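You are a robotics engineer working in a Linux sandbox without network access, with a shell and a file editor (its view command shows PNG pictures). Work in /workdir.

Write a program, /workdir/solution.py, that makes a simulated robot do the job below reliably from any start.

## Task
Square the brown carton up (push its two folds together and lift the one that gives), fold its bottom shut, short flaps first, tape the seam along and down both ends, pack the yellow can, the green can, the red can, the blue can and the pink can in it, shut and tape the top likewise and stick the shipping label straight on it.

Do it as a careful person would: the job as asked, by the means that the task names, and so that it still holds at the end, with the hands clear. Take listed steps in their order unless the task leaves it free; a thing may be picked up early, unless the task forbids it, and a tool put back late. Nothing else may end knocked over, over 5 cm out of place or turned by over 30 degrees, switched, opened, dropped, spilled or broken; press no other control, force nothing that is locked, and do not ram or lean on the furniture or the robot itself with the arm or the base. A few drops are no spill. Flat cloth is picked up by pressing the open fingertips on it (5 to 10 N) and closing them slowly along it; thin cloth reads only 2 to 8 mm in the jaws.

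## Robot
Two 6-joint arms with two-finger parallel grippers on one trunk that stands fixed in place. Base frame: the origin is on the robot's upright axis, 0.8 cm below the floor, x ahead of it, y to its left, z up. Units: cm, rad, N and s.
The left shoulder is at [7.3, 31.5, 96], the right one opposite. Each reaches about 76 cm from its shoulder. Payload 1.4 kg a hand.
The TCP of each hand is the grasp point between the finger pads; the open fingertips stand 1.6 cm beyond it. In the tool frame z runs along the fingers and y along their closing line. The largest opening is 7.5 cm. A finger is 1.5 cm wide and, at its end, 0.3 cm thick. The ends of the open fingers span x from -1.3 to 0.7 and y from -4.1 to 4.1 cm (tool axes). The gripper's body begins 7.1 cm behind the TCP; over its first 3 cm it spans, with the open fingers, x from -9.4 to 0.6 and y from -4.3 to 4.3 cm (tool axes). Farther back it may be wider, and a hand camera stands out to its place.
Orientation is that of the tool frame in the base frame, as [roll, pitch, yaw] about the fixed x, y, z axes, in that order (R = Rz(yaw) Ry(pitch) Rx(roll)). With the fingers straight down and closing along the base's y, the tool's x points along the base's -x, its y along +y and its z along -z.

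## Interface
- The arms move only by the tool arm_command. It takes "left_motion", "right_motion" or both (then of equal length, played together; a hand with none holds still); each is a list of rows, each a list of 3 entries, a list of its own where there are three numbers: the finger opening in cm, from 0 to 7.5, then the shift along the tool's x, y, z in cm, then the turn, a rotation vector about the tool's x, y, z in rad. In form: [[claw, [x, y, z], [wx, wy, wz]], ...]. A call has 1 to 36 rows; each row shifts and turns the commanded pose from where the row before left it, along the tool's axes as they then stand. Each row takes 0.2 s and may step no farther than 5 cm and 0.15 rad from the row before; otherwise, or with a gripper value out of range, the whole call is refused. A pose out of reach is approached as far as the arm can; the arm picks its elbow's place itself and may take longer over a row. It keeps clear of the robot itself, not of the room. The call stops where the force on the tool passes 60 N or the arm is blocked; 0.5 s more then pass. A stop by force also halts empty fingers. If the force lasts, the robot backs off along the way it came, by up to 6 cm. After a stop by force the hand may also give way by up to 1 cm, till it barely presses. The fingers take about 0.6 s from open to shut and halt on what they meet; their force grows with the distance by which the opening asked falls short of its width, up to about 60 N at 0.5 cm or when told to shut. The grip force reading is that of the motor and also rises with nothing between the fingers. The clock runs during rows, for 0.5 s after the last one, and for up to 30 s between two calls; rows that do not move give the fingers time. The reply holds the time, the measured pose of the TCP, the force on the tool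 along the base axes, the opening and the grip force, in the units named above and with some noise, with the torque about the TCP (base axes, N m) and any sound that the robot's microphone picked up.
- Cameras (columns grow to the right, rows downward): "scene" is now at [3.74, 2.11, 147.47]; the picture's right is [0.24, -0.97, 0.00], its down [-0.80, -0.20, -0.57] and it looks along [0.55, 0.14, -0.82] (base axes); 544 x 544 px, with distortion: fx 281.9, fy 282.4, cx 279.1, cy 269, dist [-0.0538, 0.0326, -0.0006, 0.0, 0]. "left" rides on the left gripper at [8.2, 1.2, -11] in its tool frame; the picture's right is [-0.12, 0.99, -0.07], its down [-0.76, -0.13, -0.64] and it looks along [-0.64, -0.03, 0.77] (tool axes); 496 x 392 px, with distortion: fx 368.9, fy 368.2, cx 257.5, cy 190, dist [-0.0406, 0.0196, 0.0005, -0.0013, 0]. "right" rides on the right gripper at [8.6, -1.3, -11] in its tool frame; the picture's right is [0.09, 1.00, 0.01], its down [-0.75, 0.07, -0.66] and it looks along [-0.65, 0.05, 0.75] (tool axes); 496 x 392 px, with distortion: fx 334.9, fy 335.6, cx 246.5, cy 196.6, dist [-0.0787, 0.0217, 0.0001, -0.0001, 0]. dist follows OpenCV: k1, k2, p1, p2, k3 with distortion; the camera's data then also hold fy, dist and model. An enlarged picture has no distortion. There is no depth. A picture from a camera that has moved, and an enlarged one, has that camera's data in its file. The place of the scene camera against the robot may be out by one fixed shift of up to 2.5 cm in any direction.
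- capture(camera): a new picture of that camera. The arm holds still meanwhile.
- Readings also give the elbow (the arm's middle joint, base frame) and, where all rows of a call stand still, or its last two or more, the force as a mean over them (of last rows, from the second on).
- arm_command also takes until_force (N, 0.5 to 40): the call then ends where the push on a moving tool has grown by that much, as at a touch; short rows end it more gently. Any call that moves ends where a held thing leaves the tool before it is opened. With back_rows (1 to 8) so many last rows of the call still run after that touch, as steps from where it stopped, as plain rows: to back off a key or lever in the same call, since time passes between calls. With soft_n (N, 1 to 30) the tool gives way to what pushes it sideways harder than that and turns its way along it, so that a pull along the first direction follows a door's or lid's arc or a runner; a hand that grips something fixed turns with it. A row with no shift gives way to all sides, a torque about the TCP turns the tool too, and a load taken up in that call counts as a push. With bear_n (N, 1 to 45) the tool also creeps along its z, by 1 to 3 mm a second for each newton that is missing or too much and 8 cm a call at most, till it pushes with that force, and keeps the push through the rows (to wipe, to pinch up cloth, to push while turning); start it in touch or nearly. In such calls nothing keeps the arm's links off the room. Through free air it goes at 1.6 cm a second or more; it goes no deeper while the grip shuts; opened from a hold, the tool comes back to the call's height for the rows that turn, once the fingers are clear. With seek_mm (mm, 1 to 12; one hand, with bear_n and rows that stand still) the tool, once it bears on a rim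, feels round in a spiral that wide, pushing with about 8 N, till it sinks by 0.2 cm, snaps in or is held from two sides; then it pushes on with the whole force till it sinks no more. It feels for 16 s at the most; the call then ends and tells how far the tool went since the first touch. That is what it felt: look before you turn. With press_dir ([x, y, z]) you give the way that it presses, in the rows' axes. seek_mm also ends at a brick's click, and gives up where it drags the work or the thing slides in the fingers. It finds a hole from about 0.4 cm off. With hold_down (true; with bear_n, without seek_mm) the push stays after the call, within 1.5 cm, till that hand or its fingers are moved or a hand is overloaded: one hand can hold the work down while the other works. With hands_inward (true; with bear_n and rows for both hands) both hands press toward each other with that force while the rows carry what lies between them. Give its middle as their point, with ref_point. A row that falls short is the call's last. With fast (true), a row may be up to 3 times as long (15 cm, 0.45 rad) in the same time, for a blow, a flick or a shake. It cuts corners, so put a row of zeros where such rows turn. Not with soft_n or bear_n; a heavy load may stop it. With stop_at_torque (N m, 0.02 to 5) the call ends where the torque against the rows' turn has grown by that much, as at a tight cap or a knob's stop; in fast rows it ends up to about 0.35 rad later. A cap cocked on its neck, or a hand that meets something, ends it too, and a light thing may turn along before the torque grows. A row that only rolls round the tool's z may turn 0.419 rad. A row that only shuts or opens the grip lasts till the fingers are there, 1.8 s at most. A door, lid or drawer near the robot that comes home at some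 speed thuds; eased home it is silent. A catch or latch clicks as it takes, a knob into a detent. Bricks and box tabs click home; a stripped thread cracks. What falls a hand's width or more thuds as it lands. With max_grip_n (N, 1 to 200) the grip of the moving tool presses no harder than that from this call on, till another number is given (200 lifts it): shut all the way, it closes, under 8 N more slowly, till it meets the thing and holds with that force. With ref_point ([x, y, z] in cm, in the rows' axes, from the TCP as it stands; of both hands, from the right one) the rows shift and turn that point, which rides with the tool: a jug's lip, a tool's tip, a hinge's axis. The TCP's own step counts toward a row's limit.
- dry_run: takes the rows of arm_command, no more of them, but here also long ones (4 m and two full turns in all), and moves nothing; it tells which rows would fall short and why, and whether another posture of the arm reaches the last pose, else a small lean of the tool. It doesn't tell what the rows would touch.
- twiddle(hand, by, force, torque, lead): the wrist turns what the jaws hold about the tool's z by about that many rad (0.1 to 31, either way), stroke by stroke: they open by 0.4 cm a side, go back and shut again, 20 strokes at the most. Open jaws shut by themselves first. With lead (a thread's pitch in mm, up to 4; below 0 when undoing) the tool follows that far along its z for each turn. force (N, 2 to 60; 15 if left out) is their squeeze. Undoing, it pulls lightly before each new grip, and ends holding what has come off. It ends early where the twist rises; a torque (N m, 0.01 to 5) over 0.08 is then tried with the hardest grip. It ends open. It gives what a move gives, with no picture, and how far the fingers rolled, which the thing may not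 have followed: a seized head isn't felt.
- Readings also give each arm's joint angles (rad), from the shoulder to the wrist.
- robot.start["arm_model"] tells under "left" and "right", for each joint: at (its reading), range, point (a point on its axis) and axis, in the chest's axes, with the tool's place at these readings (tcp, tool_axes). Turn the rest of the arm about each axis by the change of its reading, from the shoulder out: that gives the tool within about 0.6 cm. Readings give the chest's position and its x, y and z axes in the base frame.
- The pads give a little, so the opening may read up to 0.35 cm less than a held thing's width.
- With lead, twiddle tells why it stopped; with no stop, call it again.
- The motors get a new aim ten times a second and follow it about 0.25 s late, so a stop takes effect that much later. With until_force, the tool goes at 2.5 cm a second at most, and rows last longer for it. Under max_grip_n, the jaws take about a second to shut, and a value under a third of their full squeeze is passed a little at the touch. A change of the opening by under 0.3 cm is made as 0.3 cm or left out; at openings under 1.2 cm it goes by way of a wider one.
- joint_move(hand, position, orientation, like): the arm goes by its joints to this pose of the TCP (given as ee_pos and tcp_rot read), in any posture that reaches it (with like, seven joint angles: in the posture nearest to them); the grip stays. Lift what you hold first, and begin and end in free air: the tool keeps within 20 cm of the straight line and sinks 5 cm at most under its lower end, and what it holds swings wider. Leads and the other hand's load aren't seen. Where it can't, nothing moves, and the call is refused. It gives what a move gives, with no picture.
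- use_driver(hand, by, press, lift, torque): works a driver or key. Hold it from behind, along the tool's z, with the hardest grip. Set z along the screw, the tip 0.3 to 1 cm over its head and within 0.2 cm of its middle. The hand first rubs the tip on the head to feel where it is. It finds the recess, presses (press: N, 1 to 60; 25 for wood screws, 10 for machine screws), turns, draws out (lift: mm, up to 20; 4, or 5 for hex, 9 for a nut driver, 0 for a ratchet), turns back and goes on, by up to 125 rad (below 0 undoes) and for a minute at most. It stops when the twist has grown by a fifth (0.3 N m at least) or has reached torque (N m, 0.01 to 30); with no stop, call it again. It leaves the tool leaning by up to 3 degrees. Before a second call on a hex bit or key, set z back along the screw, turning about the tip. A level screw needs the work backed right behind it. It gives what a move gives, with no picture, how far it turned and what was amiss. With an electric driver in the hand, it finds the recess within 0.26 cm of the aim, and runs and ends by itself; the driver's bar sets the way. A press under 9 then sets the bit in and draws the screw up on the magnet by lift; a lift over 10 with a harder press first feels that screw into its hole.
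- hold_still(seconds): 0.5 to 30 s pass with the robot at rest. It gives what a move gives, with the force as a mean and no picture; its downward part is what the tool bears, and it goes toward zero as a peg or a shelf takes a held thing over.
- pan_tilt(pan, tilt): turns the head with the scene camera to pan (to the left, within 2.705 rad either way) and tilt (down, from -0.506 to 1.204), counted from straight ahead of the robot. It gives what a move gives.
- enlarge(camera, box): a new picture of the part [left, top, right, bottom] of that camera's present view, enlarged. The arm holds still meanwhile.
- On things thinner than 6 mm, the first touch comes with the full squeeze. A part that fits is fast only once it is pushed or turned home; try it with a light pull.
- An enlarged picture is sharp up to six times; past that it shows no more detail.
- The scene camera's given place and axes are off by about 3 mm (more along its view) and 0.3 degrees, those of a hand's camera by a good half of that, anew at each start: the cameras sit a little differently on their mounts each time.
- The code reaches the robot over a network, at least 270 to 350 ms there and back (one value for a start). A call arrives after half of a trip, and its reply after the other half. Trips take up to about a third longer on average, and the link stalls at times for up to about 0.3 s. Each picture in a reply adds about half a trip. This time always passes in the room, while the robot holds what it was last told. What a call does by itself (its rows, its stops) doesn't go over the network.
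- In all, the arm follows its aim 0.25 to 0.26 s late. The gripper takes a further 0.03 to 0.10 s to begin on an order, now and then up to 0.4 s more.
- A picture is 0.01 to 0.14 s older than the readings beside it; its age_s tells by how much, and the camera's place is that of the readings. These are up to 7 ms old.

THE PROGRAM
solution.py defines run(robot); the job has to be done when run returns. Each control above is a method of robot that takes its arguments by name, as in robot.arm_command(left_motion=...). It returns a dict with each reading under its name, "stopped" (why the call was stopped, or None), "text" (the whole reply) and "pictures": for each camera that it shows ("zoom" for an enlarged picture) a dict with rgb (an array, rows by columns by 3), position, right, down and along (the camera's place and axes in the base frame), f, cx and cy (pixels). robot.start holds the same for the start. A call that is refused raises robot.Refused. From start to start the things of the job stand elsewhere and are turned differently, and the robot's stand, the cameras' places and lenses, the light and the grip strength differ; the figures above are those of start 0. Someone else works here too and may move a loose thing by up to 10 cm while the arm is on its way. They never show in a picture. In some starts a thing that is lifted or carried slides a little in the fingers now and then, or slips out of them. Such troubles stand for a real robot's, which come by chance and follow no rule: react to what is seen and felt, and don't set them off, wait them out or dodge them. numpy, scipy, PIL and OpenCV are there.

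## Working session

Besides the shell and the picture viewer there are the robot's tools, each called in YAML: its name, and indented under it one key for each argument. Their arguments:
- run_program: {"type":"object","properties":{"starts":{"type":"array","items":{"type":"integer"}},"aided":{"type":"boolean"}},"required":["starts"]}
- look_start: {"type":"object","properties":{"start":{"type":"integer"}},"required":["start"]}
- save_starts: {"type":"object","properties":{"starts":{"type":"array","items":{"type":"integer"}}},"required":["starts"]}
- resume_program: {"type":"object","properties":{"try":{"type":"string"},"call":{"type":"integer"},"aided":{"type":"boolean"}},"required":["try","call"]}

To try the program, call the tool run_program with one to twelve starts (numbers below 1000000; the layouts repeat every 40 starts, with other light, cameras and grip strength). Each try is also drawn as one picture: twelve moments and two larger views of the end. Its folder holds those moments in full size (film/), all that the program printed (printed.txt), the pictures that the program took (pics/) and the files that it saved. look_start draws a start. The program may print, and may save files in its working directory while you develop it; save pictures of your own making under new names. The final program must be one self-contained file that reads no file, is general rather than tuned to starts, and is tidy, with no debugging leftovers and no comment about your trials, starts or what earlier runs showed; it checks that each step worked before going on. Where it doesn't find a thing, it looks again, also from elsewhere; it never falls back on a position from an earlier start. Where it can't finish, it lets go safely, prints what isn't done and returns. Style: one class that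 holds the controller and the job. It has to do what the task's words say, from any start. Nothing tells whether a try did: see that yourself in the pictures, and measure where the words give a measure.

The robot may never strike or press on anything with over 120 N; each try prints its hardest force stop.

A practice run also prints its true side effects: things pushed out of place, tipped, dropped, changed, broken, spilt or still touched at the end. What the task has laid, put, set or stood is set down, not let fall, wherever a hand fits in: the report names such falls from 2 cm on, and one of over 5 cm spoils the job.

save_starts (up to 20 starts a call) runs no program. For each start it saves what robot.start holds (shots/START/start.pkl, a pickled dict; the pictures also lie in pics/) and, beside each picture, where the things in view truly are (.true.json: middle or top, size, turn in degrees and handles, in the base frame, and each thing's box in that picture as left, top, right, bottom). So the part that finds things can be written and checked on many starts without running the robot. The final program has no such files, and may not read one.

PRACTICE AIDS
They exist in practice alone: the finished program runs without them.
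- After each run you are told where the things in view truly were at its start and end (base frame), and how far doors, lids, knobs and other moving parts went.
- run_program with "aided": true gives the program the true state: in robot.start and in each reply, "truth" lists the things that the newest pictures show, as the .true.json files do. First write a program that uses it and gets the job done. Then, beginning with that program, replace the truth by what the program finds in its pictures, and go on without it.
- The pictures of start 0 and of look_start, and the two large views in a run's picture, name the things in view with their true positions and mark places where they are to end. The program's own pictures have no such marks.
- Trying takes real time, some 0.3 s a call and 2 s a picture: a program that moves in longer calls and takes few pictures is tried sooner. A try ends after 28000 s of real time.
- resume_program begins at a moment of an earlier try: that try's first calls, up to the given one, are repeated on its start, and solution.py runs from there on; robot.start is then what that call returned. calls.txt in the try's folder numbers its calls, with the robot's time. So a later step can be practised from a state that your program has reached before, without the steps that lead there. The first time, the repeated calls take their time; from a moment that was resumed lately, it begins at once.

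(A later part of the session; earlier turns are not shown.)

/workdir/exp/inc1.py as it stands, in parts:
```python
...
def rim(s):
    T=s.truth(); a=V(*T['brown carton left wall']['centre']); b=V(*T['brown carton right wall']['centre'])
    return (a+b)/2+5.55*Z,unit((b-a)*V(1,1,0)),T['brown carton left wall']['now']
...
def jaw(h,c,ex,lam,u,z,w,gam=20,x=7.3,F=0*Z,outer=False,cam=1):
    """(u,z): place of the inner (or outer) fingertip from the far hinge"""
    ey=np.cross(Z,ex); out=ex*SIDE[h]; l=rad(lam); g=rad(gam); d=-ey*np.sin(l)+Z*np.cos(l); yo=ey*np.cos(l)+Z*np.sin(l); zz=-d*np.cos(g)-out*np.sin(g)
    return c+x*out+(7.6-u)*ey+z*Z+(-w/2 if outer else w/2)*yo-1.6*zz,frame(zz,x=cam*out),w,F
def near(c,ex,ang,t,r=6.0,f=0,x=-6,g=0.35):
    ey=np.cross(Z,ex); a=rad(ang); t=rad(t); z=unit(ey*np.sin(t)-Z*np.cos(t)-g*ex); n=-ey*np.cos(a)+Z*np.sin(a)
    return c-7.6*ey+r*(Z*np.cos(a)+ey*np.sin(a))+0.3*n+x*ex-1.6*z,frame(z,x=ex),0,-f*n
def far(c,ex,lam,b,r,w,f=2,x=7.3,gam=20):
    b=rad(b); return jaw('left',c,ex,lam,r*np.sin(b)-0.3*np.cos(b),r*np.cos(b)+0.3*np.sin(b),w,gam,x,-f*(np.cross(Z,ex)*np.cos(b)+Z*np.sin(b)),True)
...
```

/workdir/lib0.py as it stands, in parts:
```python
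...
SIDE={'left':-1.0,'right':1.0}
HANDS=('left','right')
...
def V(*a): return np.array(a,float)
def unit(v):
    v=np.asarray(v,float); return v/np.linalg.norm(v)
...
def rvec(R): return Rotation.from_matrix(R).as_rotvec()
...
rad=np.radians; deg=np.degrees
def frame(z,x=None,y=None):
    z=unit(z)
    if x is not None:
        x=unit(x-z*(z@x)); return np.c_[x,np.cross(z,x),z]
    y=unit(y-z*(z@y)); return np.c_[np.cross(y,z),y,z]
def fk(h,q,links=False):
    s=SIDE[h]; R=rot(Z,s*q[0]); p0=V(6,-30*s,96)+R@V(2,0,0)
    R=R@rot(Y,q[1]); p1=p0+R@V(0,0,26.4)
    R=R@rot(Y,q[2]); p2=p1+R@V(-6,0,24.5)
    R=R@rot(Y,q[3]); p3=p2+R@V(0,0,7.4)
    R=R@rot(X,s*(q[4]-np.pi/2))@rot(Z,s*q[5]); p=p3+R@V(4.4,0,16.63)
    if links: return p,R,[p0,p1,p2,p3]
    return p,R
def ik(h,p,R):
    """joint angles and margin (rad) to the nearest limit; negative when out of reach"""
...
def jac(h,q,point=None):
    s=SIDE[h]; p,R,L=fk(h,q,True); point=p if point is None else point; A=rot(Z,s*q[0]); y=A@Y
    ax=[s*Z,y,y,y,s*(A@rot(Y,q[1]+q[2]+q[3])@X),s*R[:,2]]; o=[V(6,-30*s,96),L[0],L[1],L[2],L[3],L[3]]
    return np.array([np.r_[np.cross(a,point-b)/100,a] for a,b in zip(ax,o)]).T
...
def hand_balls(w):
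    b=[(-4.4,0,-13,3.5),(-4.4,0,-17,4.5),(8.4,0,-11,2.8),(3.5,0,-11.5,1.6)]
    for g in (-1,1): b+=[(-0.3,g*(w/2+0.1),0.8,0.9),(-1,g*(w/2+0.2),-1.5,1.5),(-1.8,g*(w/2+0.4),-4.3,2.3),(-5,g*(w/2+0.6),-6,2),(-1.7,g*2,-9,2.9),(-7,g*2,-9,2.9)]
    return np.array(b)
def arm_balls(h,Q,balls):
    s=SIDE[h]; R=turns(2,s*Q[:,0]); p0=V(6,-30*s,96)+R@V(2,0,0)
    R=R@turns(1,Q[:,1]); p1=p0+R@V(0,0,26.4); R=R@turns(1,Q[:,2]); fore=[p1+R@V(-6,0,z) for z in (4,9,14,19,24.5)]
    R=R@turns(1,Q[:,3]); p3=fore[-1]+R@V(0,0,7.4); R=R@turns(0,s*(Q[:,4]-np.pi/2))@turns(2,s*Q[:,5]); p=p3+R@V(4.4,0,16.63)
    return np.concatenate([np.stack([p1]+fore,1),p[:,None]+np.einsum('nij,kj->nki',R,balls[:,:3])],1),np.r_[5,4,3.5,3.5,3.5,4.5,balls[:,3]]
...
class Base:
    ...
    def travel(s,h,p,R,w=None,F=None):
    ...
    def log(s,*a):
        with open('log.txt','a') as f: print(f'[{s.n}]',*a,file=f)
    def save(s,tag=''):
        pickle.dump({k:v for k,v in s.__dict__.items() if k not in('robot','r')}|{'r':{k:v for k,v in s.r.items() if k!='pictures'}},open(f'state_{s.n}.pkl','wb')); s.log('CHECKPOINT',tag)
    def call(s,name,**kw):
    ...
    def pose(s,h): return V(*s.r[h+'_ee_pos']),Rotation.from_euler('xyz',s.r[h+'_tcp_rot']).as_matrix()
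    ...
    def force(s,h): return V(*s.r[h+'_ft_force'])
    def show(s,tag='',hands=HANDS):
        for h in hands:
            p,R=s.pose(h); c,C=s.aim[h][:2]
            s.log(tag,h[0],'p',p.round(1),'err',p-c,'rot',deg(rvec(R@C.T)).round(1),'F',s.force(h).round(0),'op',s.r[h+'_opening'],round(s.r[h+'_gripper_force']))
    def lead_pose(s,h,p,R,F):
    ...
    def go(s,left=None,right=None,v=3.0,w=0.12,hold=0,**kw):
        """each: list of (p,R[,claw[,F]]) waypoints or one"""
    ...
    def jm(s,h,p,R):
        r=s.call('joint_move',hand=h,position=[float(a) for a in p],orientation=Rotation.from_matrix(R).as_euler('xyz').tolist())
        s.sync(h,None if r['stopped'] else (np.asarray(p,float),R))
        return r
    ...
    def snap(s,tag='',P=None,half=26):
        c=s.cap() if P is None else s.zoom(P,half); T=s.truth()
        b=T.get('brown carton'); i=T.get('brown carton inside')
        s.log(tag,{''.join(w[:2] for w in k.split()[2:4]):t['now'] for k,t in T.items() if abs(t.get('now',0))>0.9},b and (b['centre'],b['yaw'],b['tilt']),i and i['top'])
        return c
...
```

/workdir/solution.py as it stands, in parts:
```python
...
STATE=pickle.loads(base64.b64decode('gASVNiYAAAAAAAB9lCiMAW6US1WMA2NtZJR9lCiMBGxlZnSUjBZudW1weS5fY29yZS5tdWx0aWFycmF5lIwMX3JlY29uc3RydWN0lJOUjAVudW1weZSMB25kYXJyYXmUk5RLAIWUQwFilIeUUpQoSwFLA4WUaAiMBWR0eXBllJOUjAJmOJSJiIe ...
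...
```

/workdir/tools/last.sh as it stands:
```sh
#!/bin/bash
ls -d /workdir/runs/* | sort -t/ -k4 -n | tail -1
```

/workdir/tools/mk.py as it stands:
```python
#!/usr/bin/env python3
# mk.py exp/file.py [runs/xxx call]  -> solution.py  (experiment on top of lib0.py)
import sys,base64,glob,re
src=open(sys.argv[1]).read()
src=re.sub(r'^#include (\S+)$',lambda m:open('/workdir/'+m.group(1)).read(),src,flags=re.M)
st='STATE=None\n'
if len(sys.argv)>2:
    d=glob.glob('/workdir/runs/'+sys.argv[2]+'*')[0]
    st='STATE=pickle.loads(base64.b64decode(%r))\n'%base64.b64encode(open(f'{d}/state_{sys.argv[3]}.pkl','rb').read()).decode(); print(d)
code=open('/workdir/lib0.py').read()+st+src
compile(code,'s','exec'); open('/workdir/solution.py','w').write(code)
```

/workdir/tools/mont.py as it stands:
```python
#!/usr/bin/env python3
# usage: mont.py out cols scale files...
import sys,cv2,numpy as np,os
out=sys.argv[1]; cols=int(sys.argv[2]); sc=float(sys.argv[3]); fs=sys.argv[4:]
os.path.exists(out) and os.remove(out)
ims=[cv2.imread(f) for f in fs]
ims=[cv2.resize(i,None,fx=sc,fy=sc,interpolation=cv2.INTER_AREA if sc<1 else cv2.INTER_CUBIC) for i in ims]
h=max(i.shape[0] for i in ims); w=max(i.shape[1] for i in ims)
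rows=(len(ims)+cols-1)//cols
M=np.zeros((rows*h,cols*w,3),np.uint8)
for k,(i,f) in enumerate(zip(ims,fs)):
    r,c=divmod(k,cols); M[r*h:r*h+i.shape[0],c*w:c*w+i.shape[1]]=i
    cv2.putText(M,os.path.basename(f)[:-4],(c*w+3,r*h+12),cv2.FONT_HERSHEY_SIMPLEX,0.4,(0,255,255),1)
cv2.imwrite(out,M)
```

View /tmp/m.png

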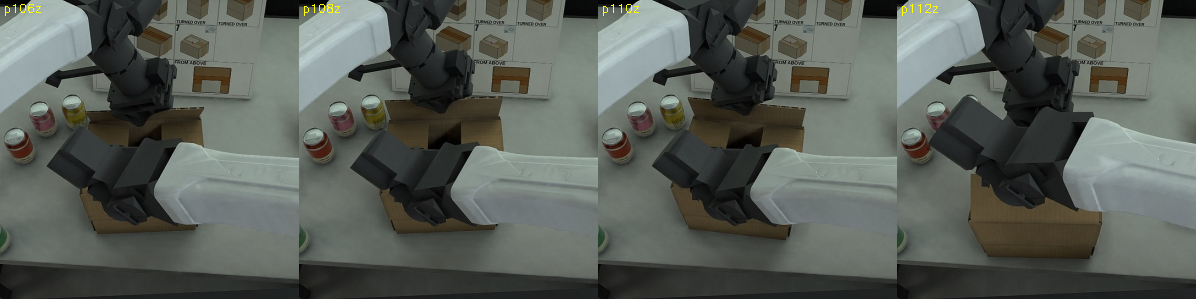

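```bash
cd /workdir
cat >> exp/inc1.py <<'EOF'
def farp(c,ex,ang,r=6.0,f=0,x=-3,gam=38,lam=0):
    ey=np.cross(Z,ex); a=rad(ang); n=ey*np.cos(a)+Z*np.sin(a)
    return jaw('left',c,ex,lam,r*np.sin(a)-0.5*np.cos(a),r*np.cos(a)+0.5*np.sin(a),0,gam,-x,-f*n)
def hold(c,ex,z,w,f=0,x=-6.5,gam=18):
    return jaw('left',c,ex,0,7.6+w/2,z,w,gam,-x,-f*Z)
EOF
cat > exp/e25.py <<'EOF'
#include exp/inc1.py
def run(robot):
    s=Base(robot,STATE); z0=s.z0; c,ex,a=rim(s); M=c; s.c,s.ex=c,ex
    s.world['carton']=(c-5.55*Z,np.c_[ex,np.cross(Z,ex),Z],V(11,8,13.2))
    N=lambda a,f=0,r=6:near(c,ex,a,np.interp(a,[20,90],[55,45]),r,f,-3,0.25); ff=lambda a:np.interp(a,[0,10,30,60],[0,6,6,3])
    s.travel('right',*N(-20)[:3]); s.travel('left',*farp(c,ex,-25)[:3])
    s.go(left=[farp(c,ex,a,f=ff(a)) for a in (-5,5,15,25)],right=[N(a,ff(a)) for a in (-5,5,15,25)],v=0.7); s.show(); s.snap('25',M)
    s.go(left=[farp(c,ex,25,f=6)],right=[N(a,ff(a)) for a in range(30,91,10)]+[N(90,16)],v=0.7); s.show(); s.snap('near',M)
    s.go(left=[farp(c,ex,a,f=ff(a)) for a in range(30,61,10)],v=0.7); s.show(); s.snap('60',M)
    s.go(left=[farp(c,ex,a,f=ff(a)) for a in range(60,91,10)]+[farp(c,ex,90,f=8)],v=0.7,hold=5); s.show(); s.snap('far',M); s.save()
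    s.go(left=[farp(c,ex,a) for a in (75,60,45,30)]+[farp(c,ex,30,9)],right=[N(90)]+[N(a) for a in (70,50,30)]+[N(0,0,10)],v=1.5); s.snap('free',M); s.save(); c,ex,a=rim(s); s.c,s.ex=c,ex
    s.travel('right',V(30,-35,100),frame(V(0.5,0,-0.87),x=X*-1),5)
    s.go(left=[hold(c,ex,6,7.5),hold(c,ex,3.2,7.5),hold(c,ex,2,6.3,3),hold(c,ex,1,5.7,6),hold(c,ex,0.2,5.5,16)],v=1); s.show(); s.snap('hold',M); s.save()
EOF
python3 tools/mk.py exp/e25.py 043 96; cat exp/e08.py exp/e09.py
```

```text
/workdir/runs/043_start18
ROLLER=V(14.15,-5.05,0)
def gunpose(roller,psi,phi,grip,Rg):
    """tool pose for roller place, azimuth of -gun z, angle of up in gun frame"""
    gz=-V(np.cos(psi),np.sin(psi),0); G=frame(gz,x=Z)@rot(Z,-phi)
    return roller+G@(grip-ROLLER),G@Rg
def run(robot):
    s=Base(robot,STATE); R=('right',); T=s.truth()
    g=T['red tape gun']; G=rot(Z,rad(g['yaw'])); c=V(*g['centre']); z0=g['foot_top_z'][0]
    grip=V(-6.5,-1.6,-0.7); Rg=frame(V(0.5,0,-0.87),x=X)
    s.goj(left=(V(48,6,z0+12),frame(V(0.5,-0.5,-1),x=Y-X),0),right=(c+G@grip+12*Z,G@Rg,5))
    s.go(left=(V(48,6,z0+2.3),None,0,-12*Z),right=(c+G@grip,G@Rg),v=2); s.go(right=(None,None,0)); s.show('grip'); s.save()
    s.load['right']=(5,Rg.T@(V(2,-0.5,0)-grip))
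    s.go(right=(c+G@grip+15*Z,None),v=1.5); s.show('lift',R)
    psi=rad(50); d=V(-np.sin(psi),np.cos(psi),0); A=V(48,-20,z0+2.3)
    P=lambda x,z,phi,F=0*Z:gunpose(A+x*d+z*Z,psi,rad(phi),grip,Rg)+(0,F)
    s.goj(right=P(0,6,150),v=2.5,w=0.1); s.show('above',R); s.cap(); s.log(s.truth().get('red tape gun'))
    s.go(right=P(0,0,150,-6*Z),v=1); s.show('press',R); s.zoom(A+5*d+4*Z,15); s.save()
    for x in (4,8,12):
        s.go(right=P(x,0,150,-6*Z),v=0.7); s.show('pull',R)
    s.snap('',A+5*d+4*Z,15)
    for x,z in ((13,3),(15,5)):
        s.go(right=P(x,z,150),v=0.7); s.show('air',R)
    s.snap('',A+5*d+4*Z,15); s.save()
    for phi in (190,215,235):
        s.go(right=P(15,5,phi),v=1); s.show('turn',R); s.snap('',A+5*d+4*Z,15)
    s.go(right=P(19,9,235),v=1); s.show('turn',R); s.snap('',A+5*d+4*Z,15)
ROLLER=V(14.15,-5.05,0)
def gunpose(roller,psi,phi,grip,Rg):
    """tool pose for roller place, azimuth of -gun z, angle of up in gun frame"""
    gz=-V(np.cos(psi),np.sin(psi),0); G=frame(gz,x=Z)@rot(Z,-phi)
    return roller+G@(grip-ROLLER),G@Rg
def run(robot):
    s=Base(robot,STATE); R=('right',); z0=73.4
    grip=V(-6.5,-1.6,-0.7); Rg=frame(V(0.5,0,-0.87),x=X); s.point['right']=Rg.T@(ROLLER-grip)
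    C=V(45.1,-0.7,z0); ex=rot(Z,rad(-97))@X; ey=np.cross(Z,ex)
    s.go(left=(s.aim['left'][0]+5*Z,None),right=(s.aim['right'][0]+6*Z,None))
    Rl=frame(ex-Z,x=-ey); s.goj(left=(C-9.5*ex+5*Z-1.6*Rl[:,2],Rl)); s.go(left=[(C-9.5*ex+1.3*Z-1.6*Rl[:,2],Rl),(None,None,0,-10*Z)],v=1)
    psi=rad(83); d=V(-np.sin(psi),np.cos(psi),0); A=C-3*ex+2.2*Z
    def P(x,z,phi,F=0*Z,t=0):
        c=A+x*d+z*Z; p,R=gunpose(c,psi,rad(phi),grip,Rg); Q=rot(d,rad(t)); return c+Q@(p-c),Q@R,0,F
    s.goj(right=P(0,5,150),v=2.5)
    phi,f=150,8
    s.go(right=P(0,0.3,phi,-f*Z),v=1,hold=3); s.show('press',R); s.save()
    for x in (1.5,3,4.5,9): s.go(right=P(x,0.3,phi,-f*Z),v=0.5); s.show('pull',R)
    s.go(right=[P(10,3,phi),P(11,3,190)],v=1); s.show('air',R); s.snap('',A+5*d+2*Z,11); s.cap('left')
    s.go(right=[P(11,3,220)],v=1); s.show('air',R); s.snap('',A+5*d+2*Z,11); s.cap('left')
```

resume_program:
  try: "043_start18"
  call: 96
  aided: true

```text
start 18: the program ran to its end; ended at 195 s after 16 calls; force stops 0; side effects: order box back bottom is still touched; picture: runs/044_start18/film.png
truly, at the start (base frame, cm): brown carton middle [42.5, 0.7, 73.6], turned -96.0 degrees; yellow can middle [58.5, 15.8, 77.7], turned 12.0 degrees; brown carton inside top [37.6, 1.2, 81.3], turned -96.0 degrees; green can middle [29.7, 30.5, 77.7], turned 168.0 degrees; red can middle [50.8, 28.5, 77.7], turned -164.0 degrees; blue can middle [43.2, 36.8, 77.7], turned 90.0 degrees; pink can middle [58.2, 24.2, 77.7], turned -165.0 degrees; shipping label middle [49.8, -45.8, 80.9], turned -96.0 degrees; red tape gun middle [33.6, -42.0, 76.3], turned -100.0 degrees; label feeder middle [52.3, -46.0, 77.2], turned -96.0 degrees; brown carton right bottom flap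 middle [31.7, -16.3, 73.9], turned to -0.0 degrees (shut 90.0, open 0.0); brown carton right wall middle [40.7, -17.2, 73.9], turned to 2.0 degrees (shut 90.0, open 0.0); brown carton back bottom flap middle [31.6, -13.2, 74.5], turned to 0.0 degrees (shut 90.0, open 0.0); brown carton back wall middle [41.0, -14.2, 74.5], turned to 178.0 degrees (shut 90.0, open 0.0); brown carton right top flap middle [49.6, -18.1, 73.9], turned to -0.0 degrees (shut 90.0, open 0.0); brown carton back top flap middle [50.3, -15.2, 74.5], turned to 0.0 degrees (shut 90.0, open 0.0)
truly, at the end (base frame, cm): brown carton middle [38.0, 0.3, 86.6], turned -83.0 degrees; yellow can middle [60.0, 16.8, 77.7], turned 11.0 degrees; brown carton inside top [45.6, 1.2, 91.5], turned -83.0 degrees; green can middle [29.7, 30.5, 77.7], turned 168.0 degrees; red can middle [50.8, 28.5, 77.7], turned -164.0 degrees; blue can middle [43.2, 36.8, 77.7], turned 90.0 degrees; pink can middle [58.2, 24.2, 77.7], turned -165.0 degrees; shipping label middle [49.8, -45.8, 80.9], turned -96.0 degrees; brown carton left bottom flap middle [44.7, 7.6, 91.6], turned to 92.6 degrees (shut 90.0, open 0.0); brown carton left wall middle [44.4, 11.5, 86.6], turned to 87.4 degrees (shut 90.0, open 0.0); brown carton back bottom flap middle [49.5, 1.0, 92.1], turned to 90.4 degrees (shut 90.0, open 0.0); brown carton front bottom flap middle [38.1, 0.3, 96.0], turned to 1.3 degrees (shut 90.0, open 0.0); brown carton back wall middle [53.3, 1.4, 86.6], turned to 92.6 degrees (shut 90.0, open 0.0); brown carton right bottom flap middle [46.6, -6.0, 91.6], turned to 92.6 degrees (shut 90.0, open 0.0); brown carton left top flap middle [44.4, 11.4, 77.6], turned to 0.1 degrees (shut 90.0, open 0.0); brown carton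 right wall middle [46.9, -9.8, 86.6], turned to 87.4 degrees (shut 90.0, open 0.0)
truly, parts that move: brown carton right bottom flap turns from 90 (shut) to 0 (open) degrees: -0 at the start, -0 to 165 on the way, 92.6 at the end; brown carton right wall turns from 90 (shut) to 0 (open) degrees: 2 at the start, 2 to 89 on the way, 87.4 at the end; brown carton back bottom flap turns from 90 (shut) to 0 (open) degrees: 0 at the start, 0 to 90.5 on the way, 90.4 at the end; brown carton back wall turns from 90 (shut) to 0 (open) degrees: 178 at the start, 91 to 178 on the way, 92.6 at the end; brown carton right top flap turns from 90 (shut) to 0 (open) degrees: -0 at the start, -0 to -0 on the way, 0 at the end; brown carton back top flap turns from 90 (shut) to 0 (open) degrees: 0 at the start, 0 to 0.8 on the way, 0.8 at the end; brown carton left bottom flap turns from 90 (shut) to 0 (open) degrees: 63.6 at the start, 63.6 to 168.2 on the way, 92.6 at the end; brown carton front bottom flap turns from 90 (shut) to 0 (open) degrees: 0.2 at the start, 0.2 to 14.9 on the way, 1.3 at the end
```

```bash
cd /workdir && d=$(tools/last.sh); cat $d/log.txt; python3 tools/mont.py /tmp/m.png 4 0.55 $(ls $d/p*z.jpg | tail -4)
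```

```text
[98] UNREACHABLE travel left [50.01  2.68 98.64] [ 0.43  1.06  0.24  1.6   0.95 -1.17] -0.06432134041807691
[100]  l p [45.8  3.8 98.8] err [ 0.88  0.58 -0.28] rot [ 0.8 -1.2  0.8] F [15. -1.  4.] op 0.0 40
[100]  r p [32.2  2.4 97.2] err [-0.58 -0.74 -1.4 ] rot [-3.   1.3 -0. ] F [-8.  1.  1.] op 0.0 41
[101] 25 {'frbo': 14.9, 'babo': 22.1, 'lebo': 96.6, 'bawa': 92.6, 'ribo': 96.2, 'lewa': 87.4, 'riwa': 87.4} ([33.0, -0.8, 86.6], -85.0, 90) [40.7, -0.2, 91.5]
[102]  l p [43.4  3.7 98.5] err [-1.57  0.47 -0.53] rot [1.8 4.1 0. ] F [12. -3.  6.] op 0.0 41
[102]  r p [32.4  0.2 86. ] err [-4.26 -2.54 -7.51] rot [-8.5 15.4  2.6] F [-2. -1.  2.] op 0.0 41
[103] near {'babo': 51.5, 'lebo': 92.7, 'frbo': 1.4, 'lewa': 88.5, 'ribo': 92.7, 'bawa': 91.5} ([34.0, -1.9, 86.6], -80.0, 90) [41.6, -0.6, 91.5]
[104]  l p [42.5  3.6 97.5] err [0.41 0.08 0.64] rot [-0.4 -1.3  0.3] F [ 8. -1.  6.] op 0.0 40
[104]  r p [32.3  0.2 86. ] err [-4.34 -2.55 -7.51] rot [-8.6 15.7  2.6] F [-1. -1.  3.] op 0.0 41
[105] 60 {'babo': 62.8, 'lebo': 92.7, 'frbo': 1.4, 'lewa': 88.9, 'ribo': 92.7, 'bawa': 91.1} ([33.9, -1.9, 86.6], -81.0, 90) [41.5, -0.6, 91.5]
[106]  l p [41.7  3.6 94.3] err [ 0.63 -0.01  0.41] rot [-0.2 -2.   0.3] F [-2.  1.  7.] op 0.0 41
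[106]  r p [32.3  0.2 86. ] err [-4.33 -2.56 -7.51] rot [-8.6 15.7  2.6] F [-1. -0.  2.] op 0.0 41
[107] far {'lebo': 92.7, 'babo': 90.5, 'lewa': 89.0, 'frbo': 1.4, 'bawa': 91.0, 'ribo': 92.8, 'riwa': 89.0} ([33.9, -1.9, 86.6], -81.0, 90) [41.5, -0.6, 91.5]
[107] CHECKPOINT 
[109] free {'frbo': 1.3, 'babo': 49.6, 'lebo': 92.7, 'ribo': 92.6, 'lewa': 87.4, 'bawa': 92.6, 'riwa': 87.4} ([38.1, 0.2, 86.6], -84.0, 90) [45.7, 1.0, 91.5]
[109] CHECKPOINT 
[111]  l p [44.9  7.8 93.8] err [-0.08  0.2  -0.11] rot [ 1.2 -0.6 -0. ] F [ 3. -2. 15.] op 5.38 0
[111]  r p [ 29.9 -34.9 100. ] err [-0.11  0.13  0.03] rot [ 0.  -0.1 -0.1] F [2. 0. 3.] op 5.01 0
[112] hold {'lebo': 92.6, 'lewa': 87.4, 'babo': 90.4, 'frbo': 1.3, 'bawa': 92.6, 'ribo': 92.6, 'riwa': 87.4} ([38.0, 0.3, 86.6], -83.0, 90) [45.6, 1.2, 91.5]
[112] CHECKPOINT 
```

View /tmp/m.png

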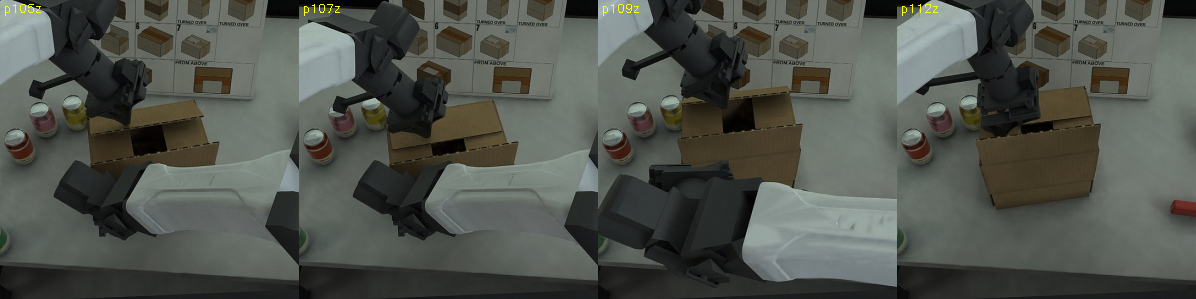

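```bash
cd /workdir && cat > exp/e25.py <<'EOF'
#include exp/inc1.py
def run(robot):
    s=Base(robot,STATE); z0=s.z0; c,ex,a=rim(s); M=c; s.c,s.ex=c,ex
    ff=lambda a:np.interp(a,[0,10,30,60],[0,3,6,3])
    p,R=s.pose('left'); s.go(left=[(p+2*Z,R,3),(p+2*Z+4*X,R,0),farp(c,ex,-15,x=0)],right=(s.pose('right')[0],None,0,-16*Z),v=1.5)
    s.go(left=[farp(c,ex,a,f=ff(a),x=0) for a in range(0,61,10)],v=0.7); s.show(); s.snap('60',M)
    s.go(left=[farp(c,ex,a,f=ff(a),x=0) for a in range(60,91,10)]+[farp(c,ex,90,f=8,x=0)],v=0.7,hold=5); s.show(); s.snap('far',M); s.save()
    p=s.aim['right'][0]
    s.go(right=[(p,None),(p+V(-0.5,0,3),None),(p+V(-3,0,7),None)],v=1)
    s.go(left=[farp(c,ex,a,x=0) for a in (75,60,45,30)]+[farp(c,ex,30,9)],v=1.5); s.snap('free',M); s.save(); c,ex,a=rim(s); s.c,s.ex=c,ex
    s.travel('right',V(30,-35,100),frame(V(0.5,0,-0.87),x=X*-1),5)
    s.go(left=[hold(c,ex,6,7.5),hold(c,ex,3.2,7.5),hold(c,ex,2,6.3,3),hold(c,ex,1,5.7,6),hold(c,ex,0.2,5.5,16)],v=1); s.show(); s.snap('hold',M); s.save()
EOF
python3 tools/mk.py exp/e25.py 043 110; ls pics
```

```text
/workdir/runs/043_start18
```

resume_program:
  try: "043_start18"
  call: 110
  aided: true

```text
start 18: the program ran to its end; ended at 209 s after 11 calls; force stops 0; side effects: order box front bottom is still touched; order box back bottom is still touched; picture: runs/045_start18/film.png
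truly, at the start (base frame, cm): brown carton middle [42.5, 0.7, 73.6], turned -96.0 degrees; yellow can middle [58.5, 15.8, 77.7], turned 12.0 degrees; brown carton inside top [37.6, 1.2, 81.3], turned -96.0 degrees; green can middle [29.7, 30.5, 77.7], turned 168.0 degrees; red can middle [50.8, 28.5, 77.7], turned -164.0 degrees; blue can middle [43.2, 36.8, 77.7], turned 90.0 degrees; pink can middle [58.2, 24.2, 77.7], turned -165.0 degrees; shipping label middle [49.8, -45.8, 80.9], turned -96.0 degrees; red tape gun middle [33.6, -42.0, 76.3], turned -100.0 degrees; label feeder middle [52.3, -46.0, 77.2], turned -96.0 degrees; brown carton right bottom flap middle [31.7, -16.3, 73.9], turned to -0.0 degrees (shut 90.0, open 0.0); brown carton right wall middle [40.7, -17.2, 73.9], turned to 2.0 degrees (shut 90.0, open 0.0); brown carton back bottom flap middle [31.6, -13.2, 74.5], turned to 0.0 degrees (shut 90.0, open 0.0); brown carton back wall middle [41.0, -14.2, 74.5], turned to 178.0 degrees (shut 90.0, open 0.0); brown carton right top flap middle [49.6, -18.1, 73.9], turned to -0.0 degrees (shut 90.0, open 0.0); brown carton back top flap middle [50.3, -15.2, 74.5], turned to 0.0 degrees (shut 90.0, open 0.0)
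truly, at the end (base frame, cm): brown carton middle [24.6, 8.0, 86.6], turned -93.0 degrees; yellow can middle [60.0, 16.8, 77.7], turned 11.0 degrees; brown carton inside top [32.3, 7.6, 91.5], turned -93.0 degrees; green can middle [29.7, 30.5, 77.7], turned 168.0 degrees; red can middle [50.8, 28.5, 77.7], turned -164.0 degrees; blue can middle [43.2, 36.8, 77.7], turned 90.0 degrees; pink can middle [58.2, 24.2, 77.7], turned -165.0 degrees; shipping label middle [49.8, -45.8, 80.9], turned -96.0 degrees; brown carton left bottom flap middle [32.4, 14.2, 91.6], turned to 92.6 degrees (shut 90.0, open 0.0); brown carton front bottom flap middle [28.4, 7.8, 92.6], turned to 83.1 degrees (shut 90.0, open 0.0); brown carton back bottom flap middle [39.9, 6.6, 96.0], turned to 0.9 degrees (shut 90.0, open 0.0); brown carton left wall middle [32.8, 18.0, 86.6], turned to 87.4 degrees (shut 90.0, open 0.0); brown carton back wall middle [39.9, 6.6, 86.6], turned to 92.6 degrees (shut 90.0, open 0.0); brown carton right bottom flap middle [32.1, 0.4, 91.6], turned to 92.5 degrees (shut 90.0, open 0.0); brown carton left top flap middle [32.8, 18.0, 77.6], turned to 0.1 degrees (shut 90.0, open 0.0); brown carton right wall middle [31.8, -3.4, 86.6], turned to 87.4 degrees (shut 90.0, open 0.0)
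truly, parts that move: brown carton right bottom flap turns from 90 (shut) to 0 (open) degrees: -0 at the start, -0 to 98.7 on the way, 92.5 at the end; brown carton right wall turns from 90 (shut) to 0 (open) degrees: 2 at the start, 2 to 88.4 on the way, 87.4 at the end; brown carton back bottom flap turns from 90 (shut) to 0 (open) degrees: 0 at the start, 0 to 25.7 on the way, 0.9 at the end; brown carton back wall turns from 90 (shut) to 0 (open) degrees: 178 at the start, 91.6 to 178 on the way, 92.6 at the end; brown carton right top flap turns from 90 (shut) to 0 (open) degrees: -0 at the start, -0 to -0 on the way, 0 at the end; brown carton back top flap turns from 90 (shut) to 0 (open) degrees: 0 at the start, -1.4 to 0.8 on the way, -1.4 at the end; brown carton left bottom flap turns from 90 (shut) to 0 (open) degrees: 98.1 at the start, 92.6 to 98.1 on the way, 92.6 at the end; brown carton front bottom flap turns from 90 (shut) to 0 (open) degrees: 0.2 at the start, 0.2 to 90.6 on the way, 83.1 at the end
```

```bash
cd /workdir && d=$(tools/last.sh); cat $d/log.txt; python3 tools/mont.py /tmp/m.png 4 0.55 $(ls $d/p*z.jpg | tail -4); grep -l "gunpose\|red tape gun" runs/*/solution.py; ls runs/00[4-7]*/
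```

```text
[110] UNREACHABLE left [47.97 -0.31 99.08] [ 0.5   1.05  0.24  1.6   0.95 -1.15] -0.060757171018498646
[111] UNREACHABLE left [47.46 -0.23 99.19] [ 0.51  1.04  0.24  1.6   0.95 -1.14] -0.06492176662861904
[112]  l p [43.4 -0.2 98.6] err [ 2.36 -1.02  1.77] rot [-2.3 -7.9 -0.2] F [ 9. -5.  7.] op 0.29 53
[112]  r p [35.5  0.2 93.5] err [-0.8   0.13 -0.36] rot [-2.1  0.9  1.3] F [-3. -1. 17.] op 0.0 41
[113] 60 {'babo': 11.9, 'frbo': 90.6, 'ribo': 93.2, 'lebo': 97.1, 'bawa': 91.7, 'riwa': 88.3, 'lewa': 88.3, 'frto': 6.3} ([30.3, 2.1, 86.5], -102.0, 90) [37.8, 0.5, 91.5]
[114]  l p [43.  -0.1 98.1] err [ 2.96 -1.08  4.15] rot [ -3.8 -11.8   0. ] F [ 4. -2. 17.] op 0.27 53
[114]  r p [35.5  0.2 93.5] err [-0.75  0.1  -0.36] rot [-2.1  0.9  1.2] F [-3. -0. 16.] op 0.0 41
[115] far {'babo': 16.1, 'frbo': 90.6, 'ribo': 93.3, 'lebo': 97.2, 'bawa': 91.6, 'riwa': 88.4, 'lewa': 88.4, 'frto': 5.9} ([30.4, 2.1, 86.6], -102.0, 90) [37.8, 0.5, 91.5]
[115] CHECKPOINT 
[118] free {'babo': 2.9, 'ribo': 92.7, 'frbo': 53.4, 'bawa': 92.6, 'lebo': 92.7, 'riwa': 87.4, 'lewa': 87.4} ([26.2, 7.3, 89.4], -104.0, 94) [33.9, 5.2, 93.8]
[118] CHECKPOINT 
[120]  l p [33.5 13.  94.9] err [-1.73  1.08 -1.2 ] rot [ 3.7  3.6 -1.3] F [-1.  1.  5.] op 5.64 0
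[120]  r p [ 30.1 -34.9  99.8] err [ 0.12  0.09 -0.25] rot [0.1 0.8 0.4] F [ 4. -1.  2.] op 5.03 0
[121] hold {'lebo': 92.6, 'frbo': 83.1, 'lewa': 87.4, 'bawa': 92.6, 'ribo': 92.5, 'riwa': 87.4} ([24.6, 8.0, 86.6], -93.0, 90) [32.3, 7.6, 91.5]
[121] CHECKPOINT 
runs/005_start5/solution.py
runs/006_start14/solution.py
runs/013_start18/solution.py
runs/014_start18/solution.py
runs/015_start18/solution.py
runs/004_start5/:
calls.txt
film
film.png
log.txt
pics
printed.txt
solution.py
truth_012.json
truth_013.json
truth_024.json
truth_035.json
truth_036.json
truth_037.json
truth_038.json

runs/005_start5/:
calls.txt
film
film.png
log.txt
p003z.jpg
p003z.pkl
p005z.jpg
p005z.pkl
p007z.jpg
p007z.pkl
p012z.jpg
p012z.pkl
p015z.jpg
p015z.pkl
p016z.jpg
p016z.pkl
pics
printed.txt
solution.py
state_10.pkl
truth_003.json
truth_005.json
truth_007.json
truth_012.json
truth_015.json
truth_016.json

runs/006_start14/:
calls.txt
film
film.png
log.txt
p002r.jpg
p002r.pkl
p003z.jpg
p003z.pkl
p005r.jpg
p005r.pkl
p006z.jpg
p006z.pkl
p008r.jpg
p008r.pkl
p009z.jpg
p009z.pkl
pics
printed.txt
solution.py
truth_002.json
truth_003.json
truth_005.json
truth_006.json
truth_008.json
truth_009.json

runs/007_start18/:
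calls.txt
film
film.png
log.txt
p004z.jpg
p004z.pkl
p006z.jpg
p006z.pkl
p008z.jpg
p008z.pkl
p010z.jpg
p010z.pkl
p012z.jpg
p012z.pkl
p014z.jpg
p014z.pkl
p016z.jpg
p016z.pkl
p018z.jpg
p018z.pkl
p020z.jpg
p020z.pkl
p022z.jpg
p022z.pkl
p024z.jpg
p024z.pkl
pics
printed.txt
solution.py
state_6.pkl
truth_004.json
truth_006.json
truth_008.json
truth_010.json
truth_012.json
truth_014.json
truth_016.json
truth_018.json
truth_020.json
truth_022.json
truth_024.json
```

View /tmp/m.png

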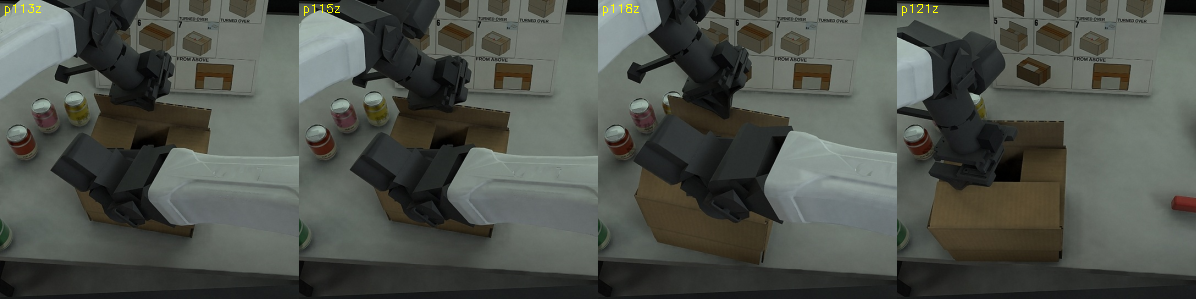

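```bash
cd /workdir && python3 - <<'EOF'
s=open('lib0.py').read()
s=s.replace("    def show(s,","""    def felt(s,h):
        \"\"\"force that the tool's working point exerts, from the give of the joints\"\"\"
        p,R=s.pose(h); q=ik(h,p,R)[0]; W=1/V(0.4,1.2,0.8,0.1,0.1,0.1); J=jac(h,q,p+R@s.point[h])[:3]
        return s.aim[h][3]+np.linalg.lstsq(J.T*W[:,None],KP*(s.q[h]-q)*W,rcond=None)[0]
    def slip(s,h):
        p,R=s.pose(h); return p+R@s.point[h]-s.aim[h][0]-s.aim[h][1]@s.point[h]
    def show(s,""")
s=s.replace("'err',p-c,'rot',deg(rvec(R@C.T)).round(1),'F',s.force(h).round(0),","'err',(p-c).round(1),'felt',s.felt(h).round(1),")
open('lib0.py','w').write(s)
EOF
cat >> exp/inc1.py <<'EOF'
def swing(s,P,outs,a0,a1,f0,step=12,r=6.3,fmax=14):
    a={h:a0 for h in P}; f={h:f0 for h in P}
    T=lambda h,a:-(outs[h]*np.cos(rad(a))+Z*np.sin(rad(a)))
    for k in range(16):
        t={h:min(a1,a[h]+step,min(a.values())+step+8) for h in P}
        s.go(**{h:P[h](t[h])[:3]+(f[h]*T(h,t[h]),) for h in P},v=0.6)
        for h in P:
            a[h]=t[h]+deg(s.slip(h)@T(h,t[h])/r); f[h]=np.clip(s.felt(h)@T(h,a[h]),1,fmax)
        s.log('swing',[(round(a[h]),f[h].round(1),s.felt(h).round(1)) for h in P])
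        if min(a.values())>a1-6: return True
EOF
cat > exp/e25.py <<'EOF'
#include exp/inc1.py
def run(robot):
    s=Base(robot,STATE); z0=s.z0; c,ex,a=rim(s); M=c; s.c,s.ex=c,ex; ey=np.cross(Z,ex)
    s.world['carton']=(c-5.55*Z,np.c_[ex,ey,Z],V(11,8,13.2))
    N=lambda a,f=0,r=6:near(c,ex,a,50,r,f,-3,0)
    Fa=lambda a,f=0,r=6:far(c,ex,np.interp(a,[0,70],[15,0]),a,r,np.interp(a,[60,85],[4.5,2.5]),f,3,24)
    s.travel('right',*N(-20)[:3]); s.travel('left',*Fa(-12,0,9)[:3]); s.go(left=[Fa(-12),Fa(0)],right=N(0),v=1.5)
    swing(s,{'left':Fa,'right':N},{'left':ey,'right':-ey},0,40,4); s.show(); s.snap('40',M)
    swing(s,{'left':Fa,'right':N},{'left':ey,'right':-ey},40,90,5); s.show(); s.snap('90',M); s.save()
    s.go(left=[Fa(a) for a in (75,60,45,30)]+[Fa(25,0,10)],right=[N(a) for a in (75,60,45,30)]+[N(0,0,10)],v=1.5); s.snap('free',M); s.save(); c,ex,a=rim(s); s.c,s.ex=c,ex
    s.travel('right',V(30,-35,100),frame(V(0.5,0,-0.87),x=X*-1),5)
    s.go(left=[hold(c,ex,7,7.5),hold(c,ex,3.2,7.5),hold(c,ex,2,6.3,3),hold(c,ex,1,5.7,6),hold(c,ex,0.2,5.5,16)],v=1); s.show(); s.snap('hold',M); s.save()
EOF
python3 tools/mk.py exp/e25.py 043 96
```

```text
/workdir/runs/043_start18
```

resume_program:
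  try: "043_start18"
  call: 96
  aided: true

```text
start 18: the program crashed; ended at 161 s after 2 calls; force stops 0; side effects: none; picture: runs/046_start18/film.png
truly, at the start (base frame, cm): brown carton middle [42.5, 0.7, 73.6], turned -96.0 degrees; yellow can middle [58.5, 15.8, 77.7], turned 12.0 degrees; brown carton inside top [37.6, 1.2, 81.3], turned -96.0 degrees; green can middle [29.7, 30.5, 77.7], turned 168.0 degrees; red can middle [50.8, 28.5, 77.7], turned -164.0 degrees; blue can middle [43.2, 36.8, 77.7], turned 90.0 degrees; pink can middle [58.2, 24.2, 77.7], turned -165.0 degrees; shipping label middle [49.8, -45.8, 80.9], turned -96.0 degrees; red tape gun middle [33.6, -42.0, 76.3], turned -100.0 degrees; label feeder middle [52.3, -46.0, 77.2], turned -96.0 degrees; brown carton right bottom flap middle [31.7, -16.3, 73.9], turned to -0.0 degrees (shut 90.0, open 0.0); brown carton right wall middle [40.7, -17.2, 73.9], turned to 2.0 degrees (shut 90.0, open 0.0); brown carton back bottom flap middle [31.6, -13.2, 74.5], turned to 0.0 degrees (shut 90.0, open 0.0); brown carton back wall middle [41.0, -14.2, 74.5], turned to 178.0 degrees (shut 90.0, open 0.0); brown carton right top flap middle [49.6, -18.1, 73.9], turned to -0.0 degrees (shut 90.0, open 0.0); brown carton back top flap middle [50.3, -15.2, 74.5], turned to 0.0 degrees (shut 90.0, open 0.0)
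truly, at the end (base frame, cm): brown carton middle [31.5, 1.0, 86.6], turned -96.0 degrees; yellow can middle [60.0, 16.8, 77.7], turned 11.0 degrees; brown carton inside top [39.1, 0.2, 91.5], turned -96.0 degrees; green can middle [29.7, 30.5, 77.7], turned 168.0 degrees; red can middle [50.8, 28.5, 77.7], turned -164.0 degrees; blue can middle [43.2, 36.8, 77.7], turned 90.0 degrees; pink can middle [58.2, 24.2, 77.7], turned -165.0 degrees; shipping label middle [49.8, -45.8, 80.9], turned -96.0 degrees; brown carton front bottom flap middle [31.5, 1.0, 96.0], turned to 0.2 degrees (shut 90.0, open 0.0); brown carton back bottom flap middle [46.5, -1.3, 96.0], turned to 1.5 degrees (shut 90.0, open 0.0); brown carton left bottom flap middle [39.6, 6.8, 91.2], turned to 98.1 degrees (shut 90.0, open 0.0); brown carton right bottom flap middle [38.5, -7.0, 91.2], turned to 98.7 degrees (shut 90.0, open 0.0); brown carton back wall middle [46.6, -1.3, 86.6], turned to 92.6 degrees (shut 90.0, open 0.0); brown carton left wall middle [40.2, 10.5, 86.6], turned to 87.4 degrees (shut 90.0, open 0.0); brown carton right wall middle [37.9, -10.8, 86.6], turned to 87.4 degrees (shut 90.0, open 0.0); brown carton front top flap middle [31.5, 1.0, 77.2], turned to 0.1 degrees (shut 90.0, open 0.0)
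truly, parts that move: brown carton right bottom flap turns from 90 (shut) to 0 (open) degrees: -0 at the start, -0 to 98.7 on the way, 98.7 at the end; brown carton right wall turns from 90 (shut) to 0 (open) degrees: 2 at the start, 2 to 87.4 on the way, 87.4 at the end; brown carton back bottom flap turns from 90 (shut) to 0 (open) degrees: 0 at the start, 0 to 1.5 on the way, 1.5 at the end; brown carton back wall turns from 90 (shut) to 0 (open) degrees: 178 at the start, 92.6 to 178 on the way, 92.6 at the end; brown carton right top flap turns from 90 (shut) to 0 (open) degrees: -0 at the start, -0 to -0 on the way, -0 at the end; brown carton back top flap turns from 90 (shut) to 0 (open) degrees: 0 at the start, 0 to 0 on the way, 0 at the end; brown carton left bottom flap turns from 90 (shut) to 0 (open) degrees: 98.1 at the start, 98.1 to 98.1 on the way, 98.1 at the end; brown carton front bottom flap turns from 90 (shut) to 0 (open) degrees: 0.2 at the start, 0.2 to 0.2 on the way, 0.2 at the end
Traceback (most recent call last):
  File "solution.py", line 312, in run
    s.travel('right',*N(-20)[:3]); s.travel('left',*Fa(-12,0,9)[:3]); s.go(left=[Fa(-12),Fa(0)],right=N(0),v=1.5)
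                                   ~~~~~~~~^^^^^^^^^^^^^^^^^^^^^^^^^
  File "solution.py", line 113, in travel
    return s.play({h:rows})
           ~~~~~~^^^^^^^^^^
  File "solution.py", line 173, in play
    if s.short: raise RuntimeError('short')
                ^^^^^^^^^^^^^^^^^^^^^^^^^^^
RuntimeError: short
```

```bash
cd /workdir && d=$(tools/last.sh); sed 's/np.float64//g;s/array//g' $d/log.txt; python3 tools/mont.py /tmp/m.png 4 0.55 $(ls $d/p*z.jpg | tail -4) runs/006*/p002r.jpg runs/006*/p003z.jpg runs/006*/p006z.jpg runs/006*/p009z.jpg
```

```text
[98] TEXT left hand out of reach, approached as far as the arm can: row 12 (row 12: the arm would meet the other arm; short by 0.5 cm and 0.052 rad)ls: cannot access '/workdir/runs/046_start18/p*z.jpg': No such file or directory
```

View /tmp/m.png

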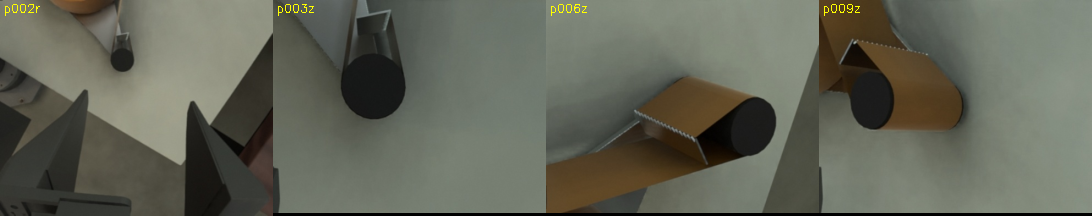

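```bash
cd /workdir && cat > exp/e26.py <<'EOF'
import re
def run(robot):
    s=Base(robot,None); rng=np.random.default_rng(1); out=[]
    home={h:(V(35,-32*SIDE[h],102),frame(V(0.7,0,-0.7),y=Y)) for h in HANDS}
    for h in HANDS: s.jm(h,*home[h])
    def gap(P,w):
        Q=[arm_balls(h,ik(h,*P[h])[0][None],hand_balls(w[h])) for h in HANDS]
        return (np.linalg.norm(Q[0][0][0][:,None]-Q[1][0][0],axis=-1)-Q[0][1][:,None]-Q[1][1]).min()
    while len(out)<700:
        c=V(rng.uniform(28,48),rng.uniform(-12,12),rng.uniform(85,102)); E={}; w={h:float(rng.choice([0,7.5])) for h in HANDS}
        for h in HANDS:
            for k in range(200):
                z=unit(rng.normal(size=3)*0.6+V(0.5,0.3*SIDE[h],-0.7)); R=frame(z,x=rng.normal(size=3)); p=c+rng.normal(size=3)*V(6,6,3)
                if ik(h,p,R)[1]>0.15: break
            E[h]=(p,R)
        if gap(E,w)>0: continue
        d=unit(Y+rng.normal(size=3)*0.4); at=lambda t:{h:(E[h][0]-SIDE[h]*t*d,E[h][1]) for h in HANDS}
        ts=np.arange(25,-0.1,-0.5); g=np.array([gap(at(t),w) for t in ts])
        if g[0]<12: continue
        t0=ts[np.argmax(g<12)]; ts=t0-0.25*np.arange(31)
        if min(ik(h,*at(t)[h])[1] for h in HANDS for t in ts[::5])<0.1: continue
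        rows={}
        for h in HANDS:
            qa,qb=ik(h,*home[h])[0],ik(h,*at(t0)[h])[0]; qm=qb.copy(); qm[0]=qa[0]
            P=[home[h]]+[fk(h,q) for q in np.linspace(qa,qm,4)[1:]]+[fk(h,q) for q in np.linspace(qm,qb,4)[1:3]]+[at(t)[h] for t in ts]
            rows[h+'_motion']=[[w[h],(a[1].T@(b[0]-a[0])).tolist(),rvec(a[1].T@b[1]).tolist()] for a,b in zip(P,P[1:])]
        try: r=robot.dry_run(**rows)
        except robot.Refused as e: s.log(e); continue
        out.append(([at(t) for t in ts],w,r['text']))
    pickle.dump(out,open('dry.pkl','wb'))
EOF
python3 tools/mk.py exp/e26.py
```

```text
(no output)
```

run_program:
  starts: [18]

```text
start 18: the program ran to its end; ended at 258 s after 702 calls; force stops 0; side effects: none; picture: runs/047_start18/film.png
truly, at the start (base frame, cm): brown carton middle [42.5, 0.7, 73.6], turned -96.0 degrees; yellow can middle [58.5, 15.8, 77.7], turned 12.0 degrees; brown carton inside top [37.6, 1.2, 81.3], turned -96.0 degrees; green can middle [29.7, 30.5, 77.7], turned 168.0 degrees; red can middle [50.8, 28.5, 77.7], turned -164.0 degrees; blue can middle [43.2, 36.8, 77.7], turned 90.0 degrees; pink can middle [58.2, 24.2, 77.7], turned -165.0 degrees; shipping label middle [49.8, -45.8, 80.9], turned -96.0 degrees; red tape gun middle [33.6, -42.0, 76.3], turned -100.0 degrees; label feeder middle [52.3, -46.0, 77.2], turned -96.0 degrees; brown carton right bottom flap middle [31.7, -16.3, 73.9], turned to -0.0 degrees (shut 90.0, open 0.0); brown carton right wall middle [40.7, -17.2, 73.9], turned to 2.0 degrees (shut 90.0, open 0.0); brown carton back bottom flap middle [31.6, -13.2, 74.5], turned to 0.0 degrees (shut 90.0, open 0.0); brown carton back wall middle [41.0, -14.2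, 74.5], turned to 178.0 degrees (shut 90.0, open 0.0); brown carton right top flap middle [49.6, -18.1, 73.9], turned to -0.0 degrees (shut 90.0, open 0.0); brown carton back top flap middle [50.3, -15.2, 74.5], turned to 0.0 degrees (shut 90.0, open 0.0)
truly, at the end (base frame, cm): brown carton middle [42.5, 0.7, 73.6], turned -96.0 degrees; yellow can middle [58.5, 15.8, 77.7], turned 12.0 degrees; brown carton inside top [37.6, 1.2, 81.3], turned -96.0 degrees; green can middle [29.7, 30.5, 77.7], turned 168.0 degrees; red can middle [50.8, 28.5, 77.7], turned -164.0 degrees; blue can middle [43.2, 36.8, 77.7], turned 90.0 degrees; pink can middle [58.2, 24.2, 77.7], turned -165.0 degrees; shipping label middle [49.8, -45.8, 80.9], turned -96.0 degrees; red tape gun middle [33.6, -42.0, 76.3], turned -100.0 degrees; brown carton back wall middle [41.0, -14.2, 74.5], turned to 178.0 degrees (shut 90.0, open 0.0); brown carton back bottom flap middle [31.6, -13.2, 74.5], turned to 0.0 degrees (shut 90.0, open 0.0); label feeder middle [52.3, -46.0, 77.2], turned -96.0 degrees; brown carton back top flap middle [50.3, -15.2, 74.5], turned to 0.0 degrees (shut 90.0, open 0.0); brown carton left bottom flap middle [33.9, 4.6, 74.3], turned to 0.0 degrees (shut 90.0, open 0.0); brown carton left wall middle [42.8, 3.7, 74.3], turned to 2.0 degrees (shut 90.0, open 0.0); brown carton front bottom flap middle [33.2, 1.7, 73.6], turned to 0.0 degrees (shut 90.0, open 0.0)
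truly, parts that move: brown carton right bottom flap turns from 90 (shut) to 0 (open) degrees: -0 at the start, -0 to -0 on the way, -0 at the end; brown carton right wall turns from 90 (shut) to 0 (open) degrees: 2 at the start, 2 to 2 on the way, 2 at the end; brown carton back bottom flap turns from 90 (shut) to 0 (open) degrees: 0 at the start, 0 to 0 on the way, 0 at the end; brown carton back wall turns from 90 (shut) to 0 (open) degrees: 178 at the start, 178 to 178 on the way, 178 at the end; brown carton right top flap turns from 90 (shut) to 0 (open) degrees: -0 at the start, -0 to -0 on the way, -0 at the end; brown carton back top flap turns from 90 (shut) to 0 (open) degrees: 0 at the start, 0 to 0 on the way, 0 at the end; brown carton left bottom flap turns from 90 (shut) to 0 (open) degrees: 0 at the start, 0 to 0 on the way, 0 at the end; brown carton left wall turns from 90 (shut) to 0 (open) degrees: 2 at the start, 2 to 2 on the way, 2 at the end
```

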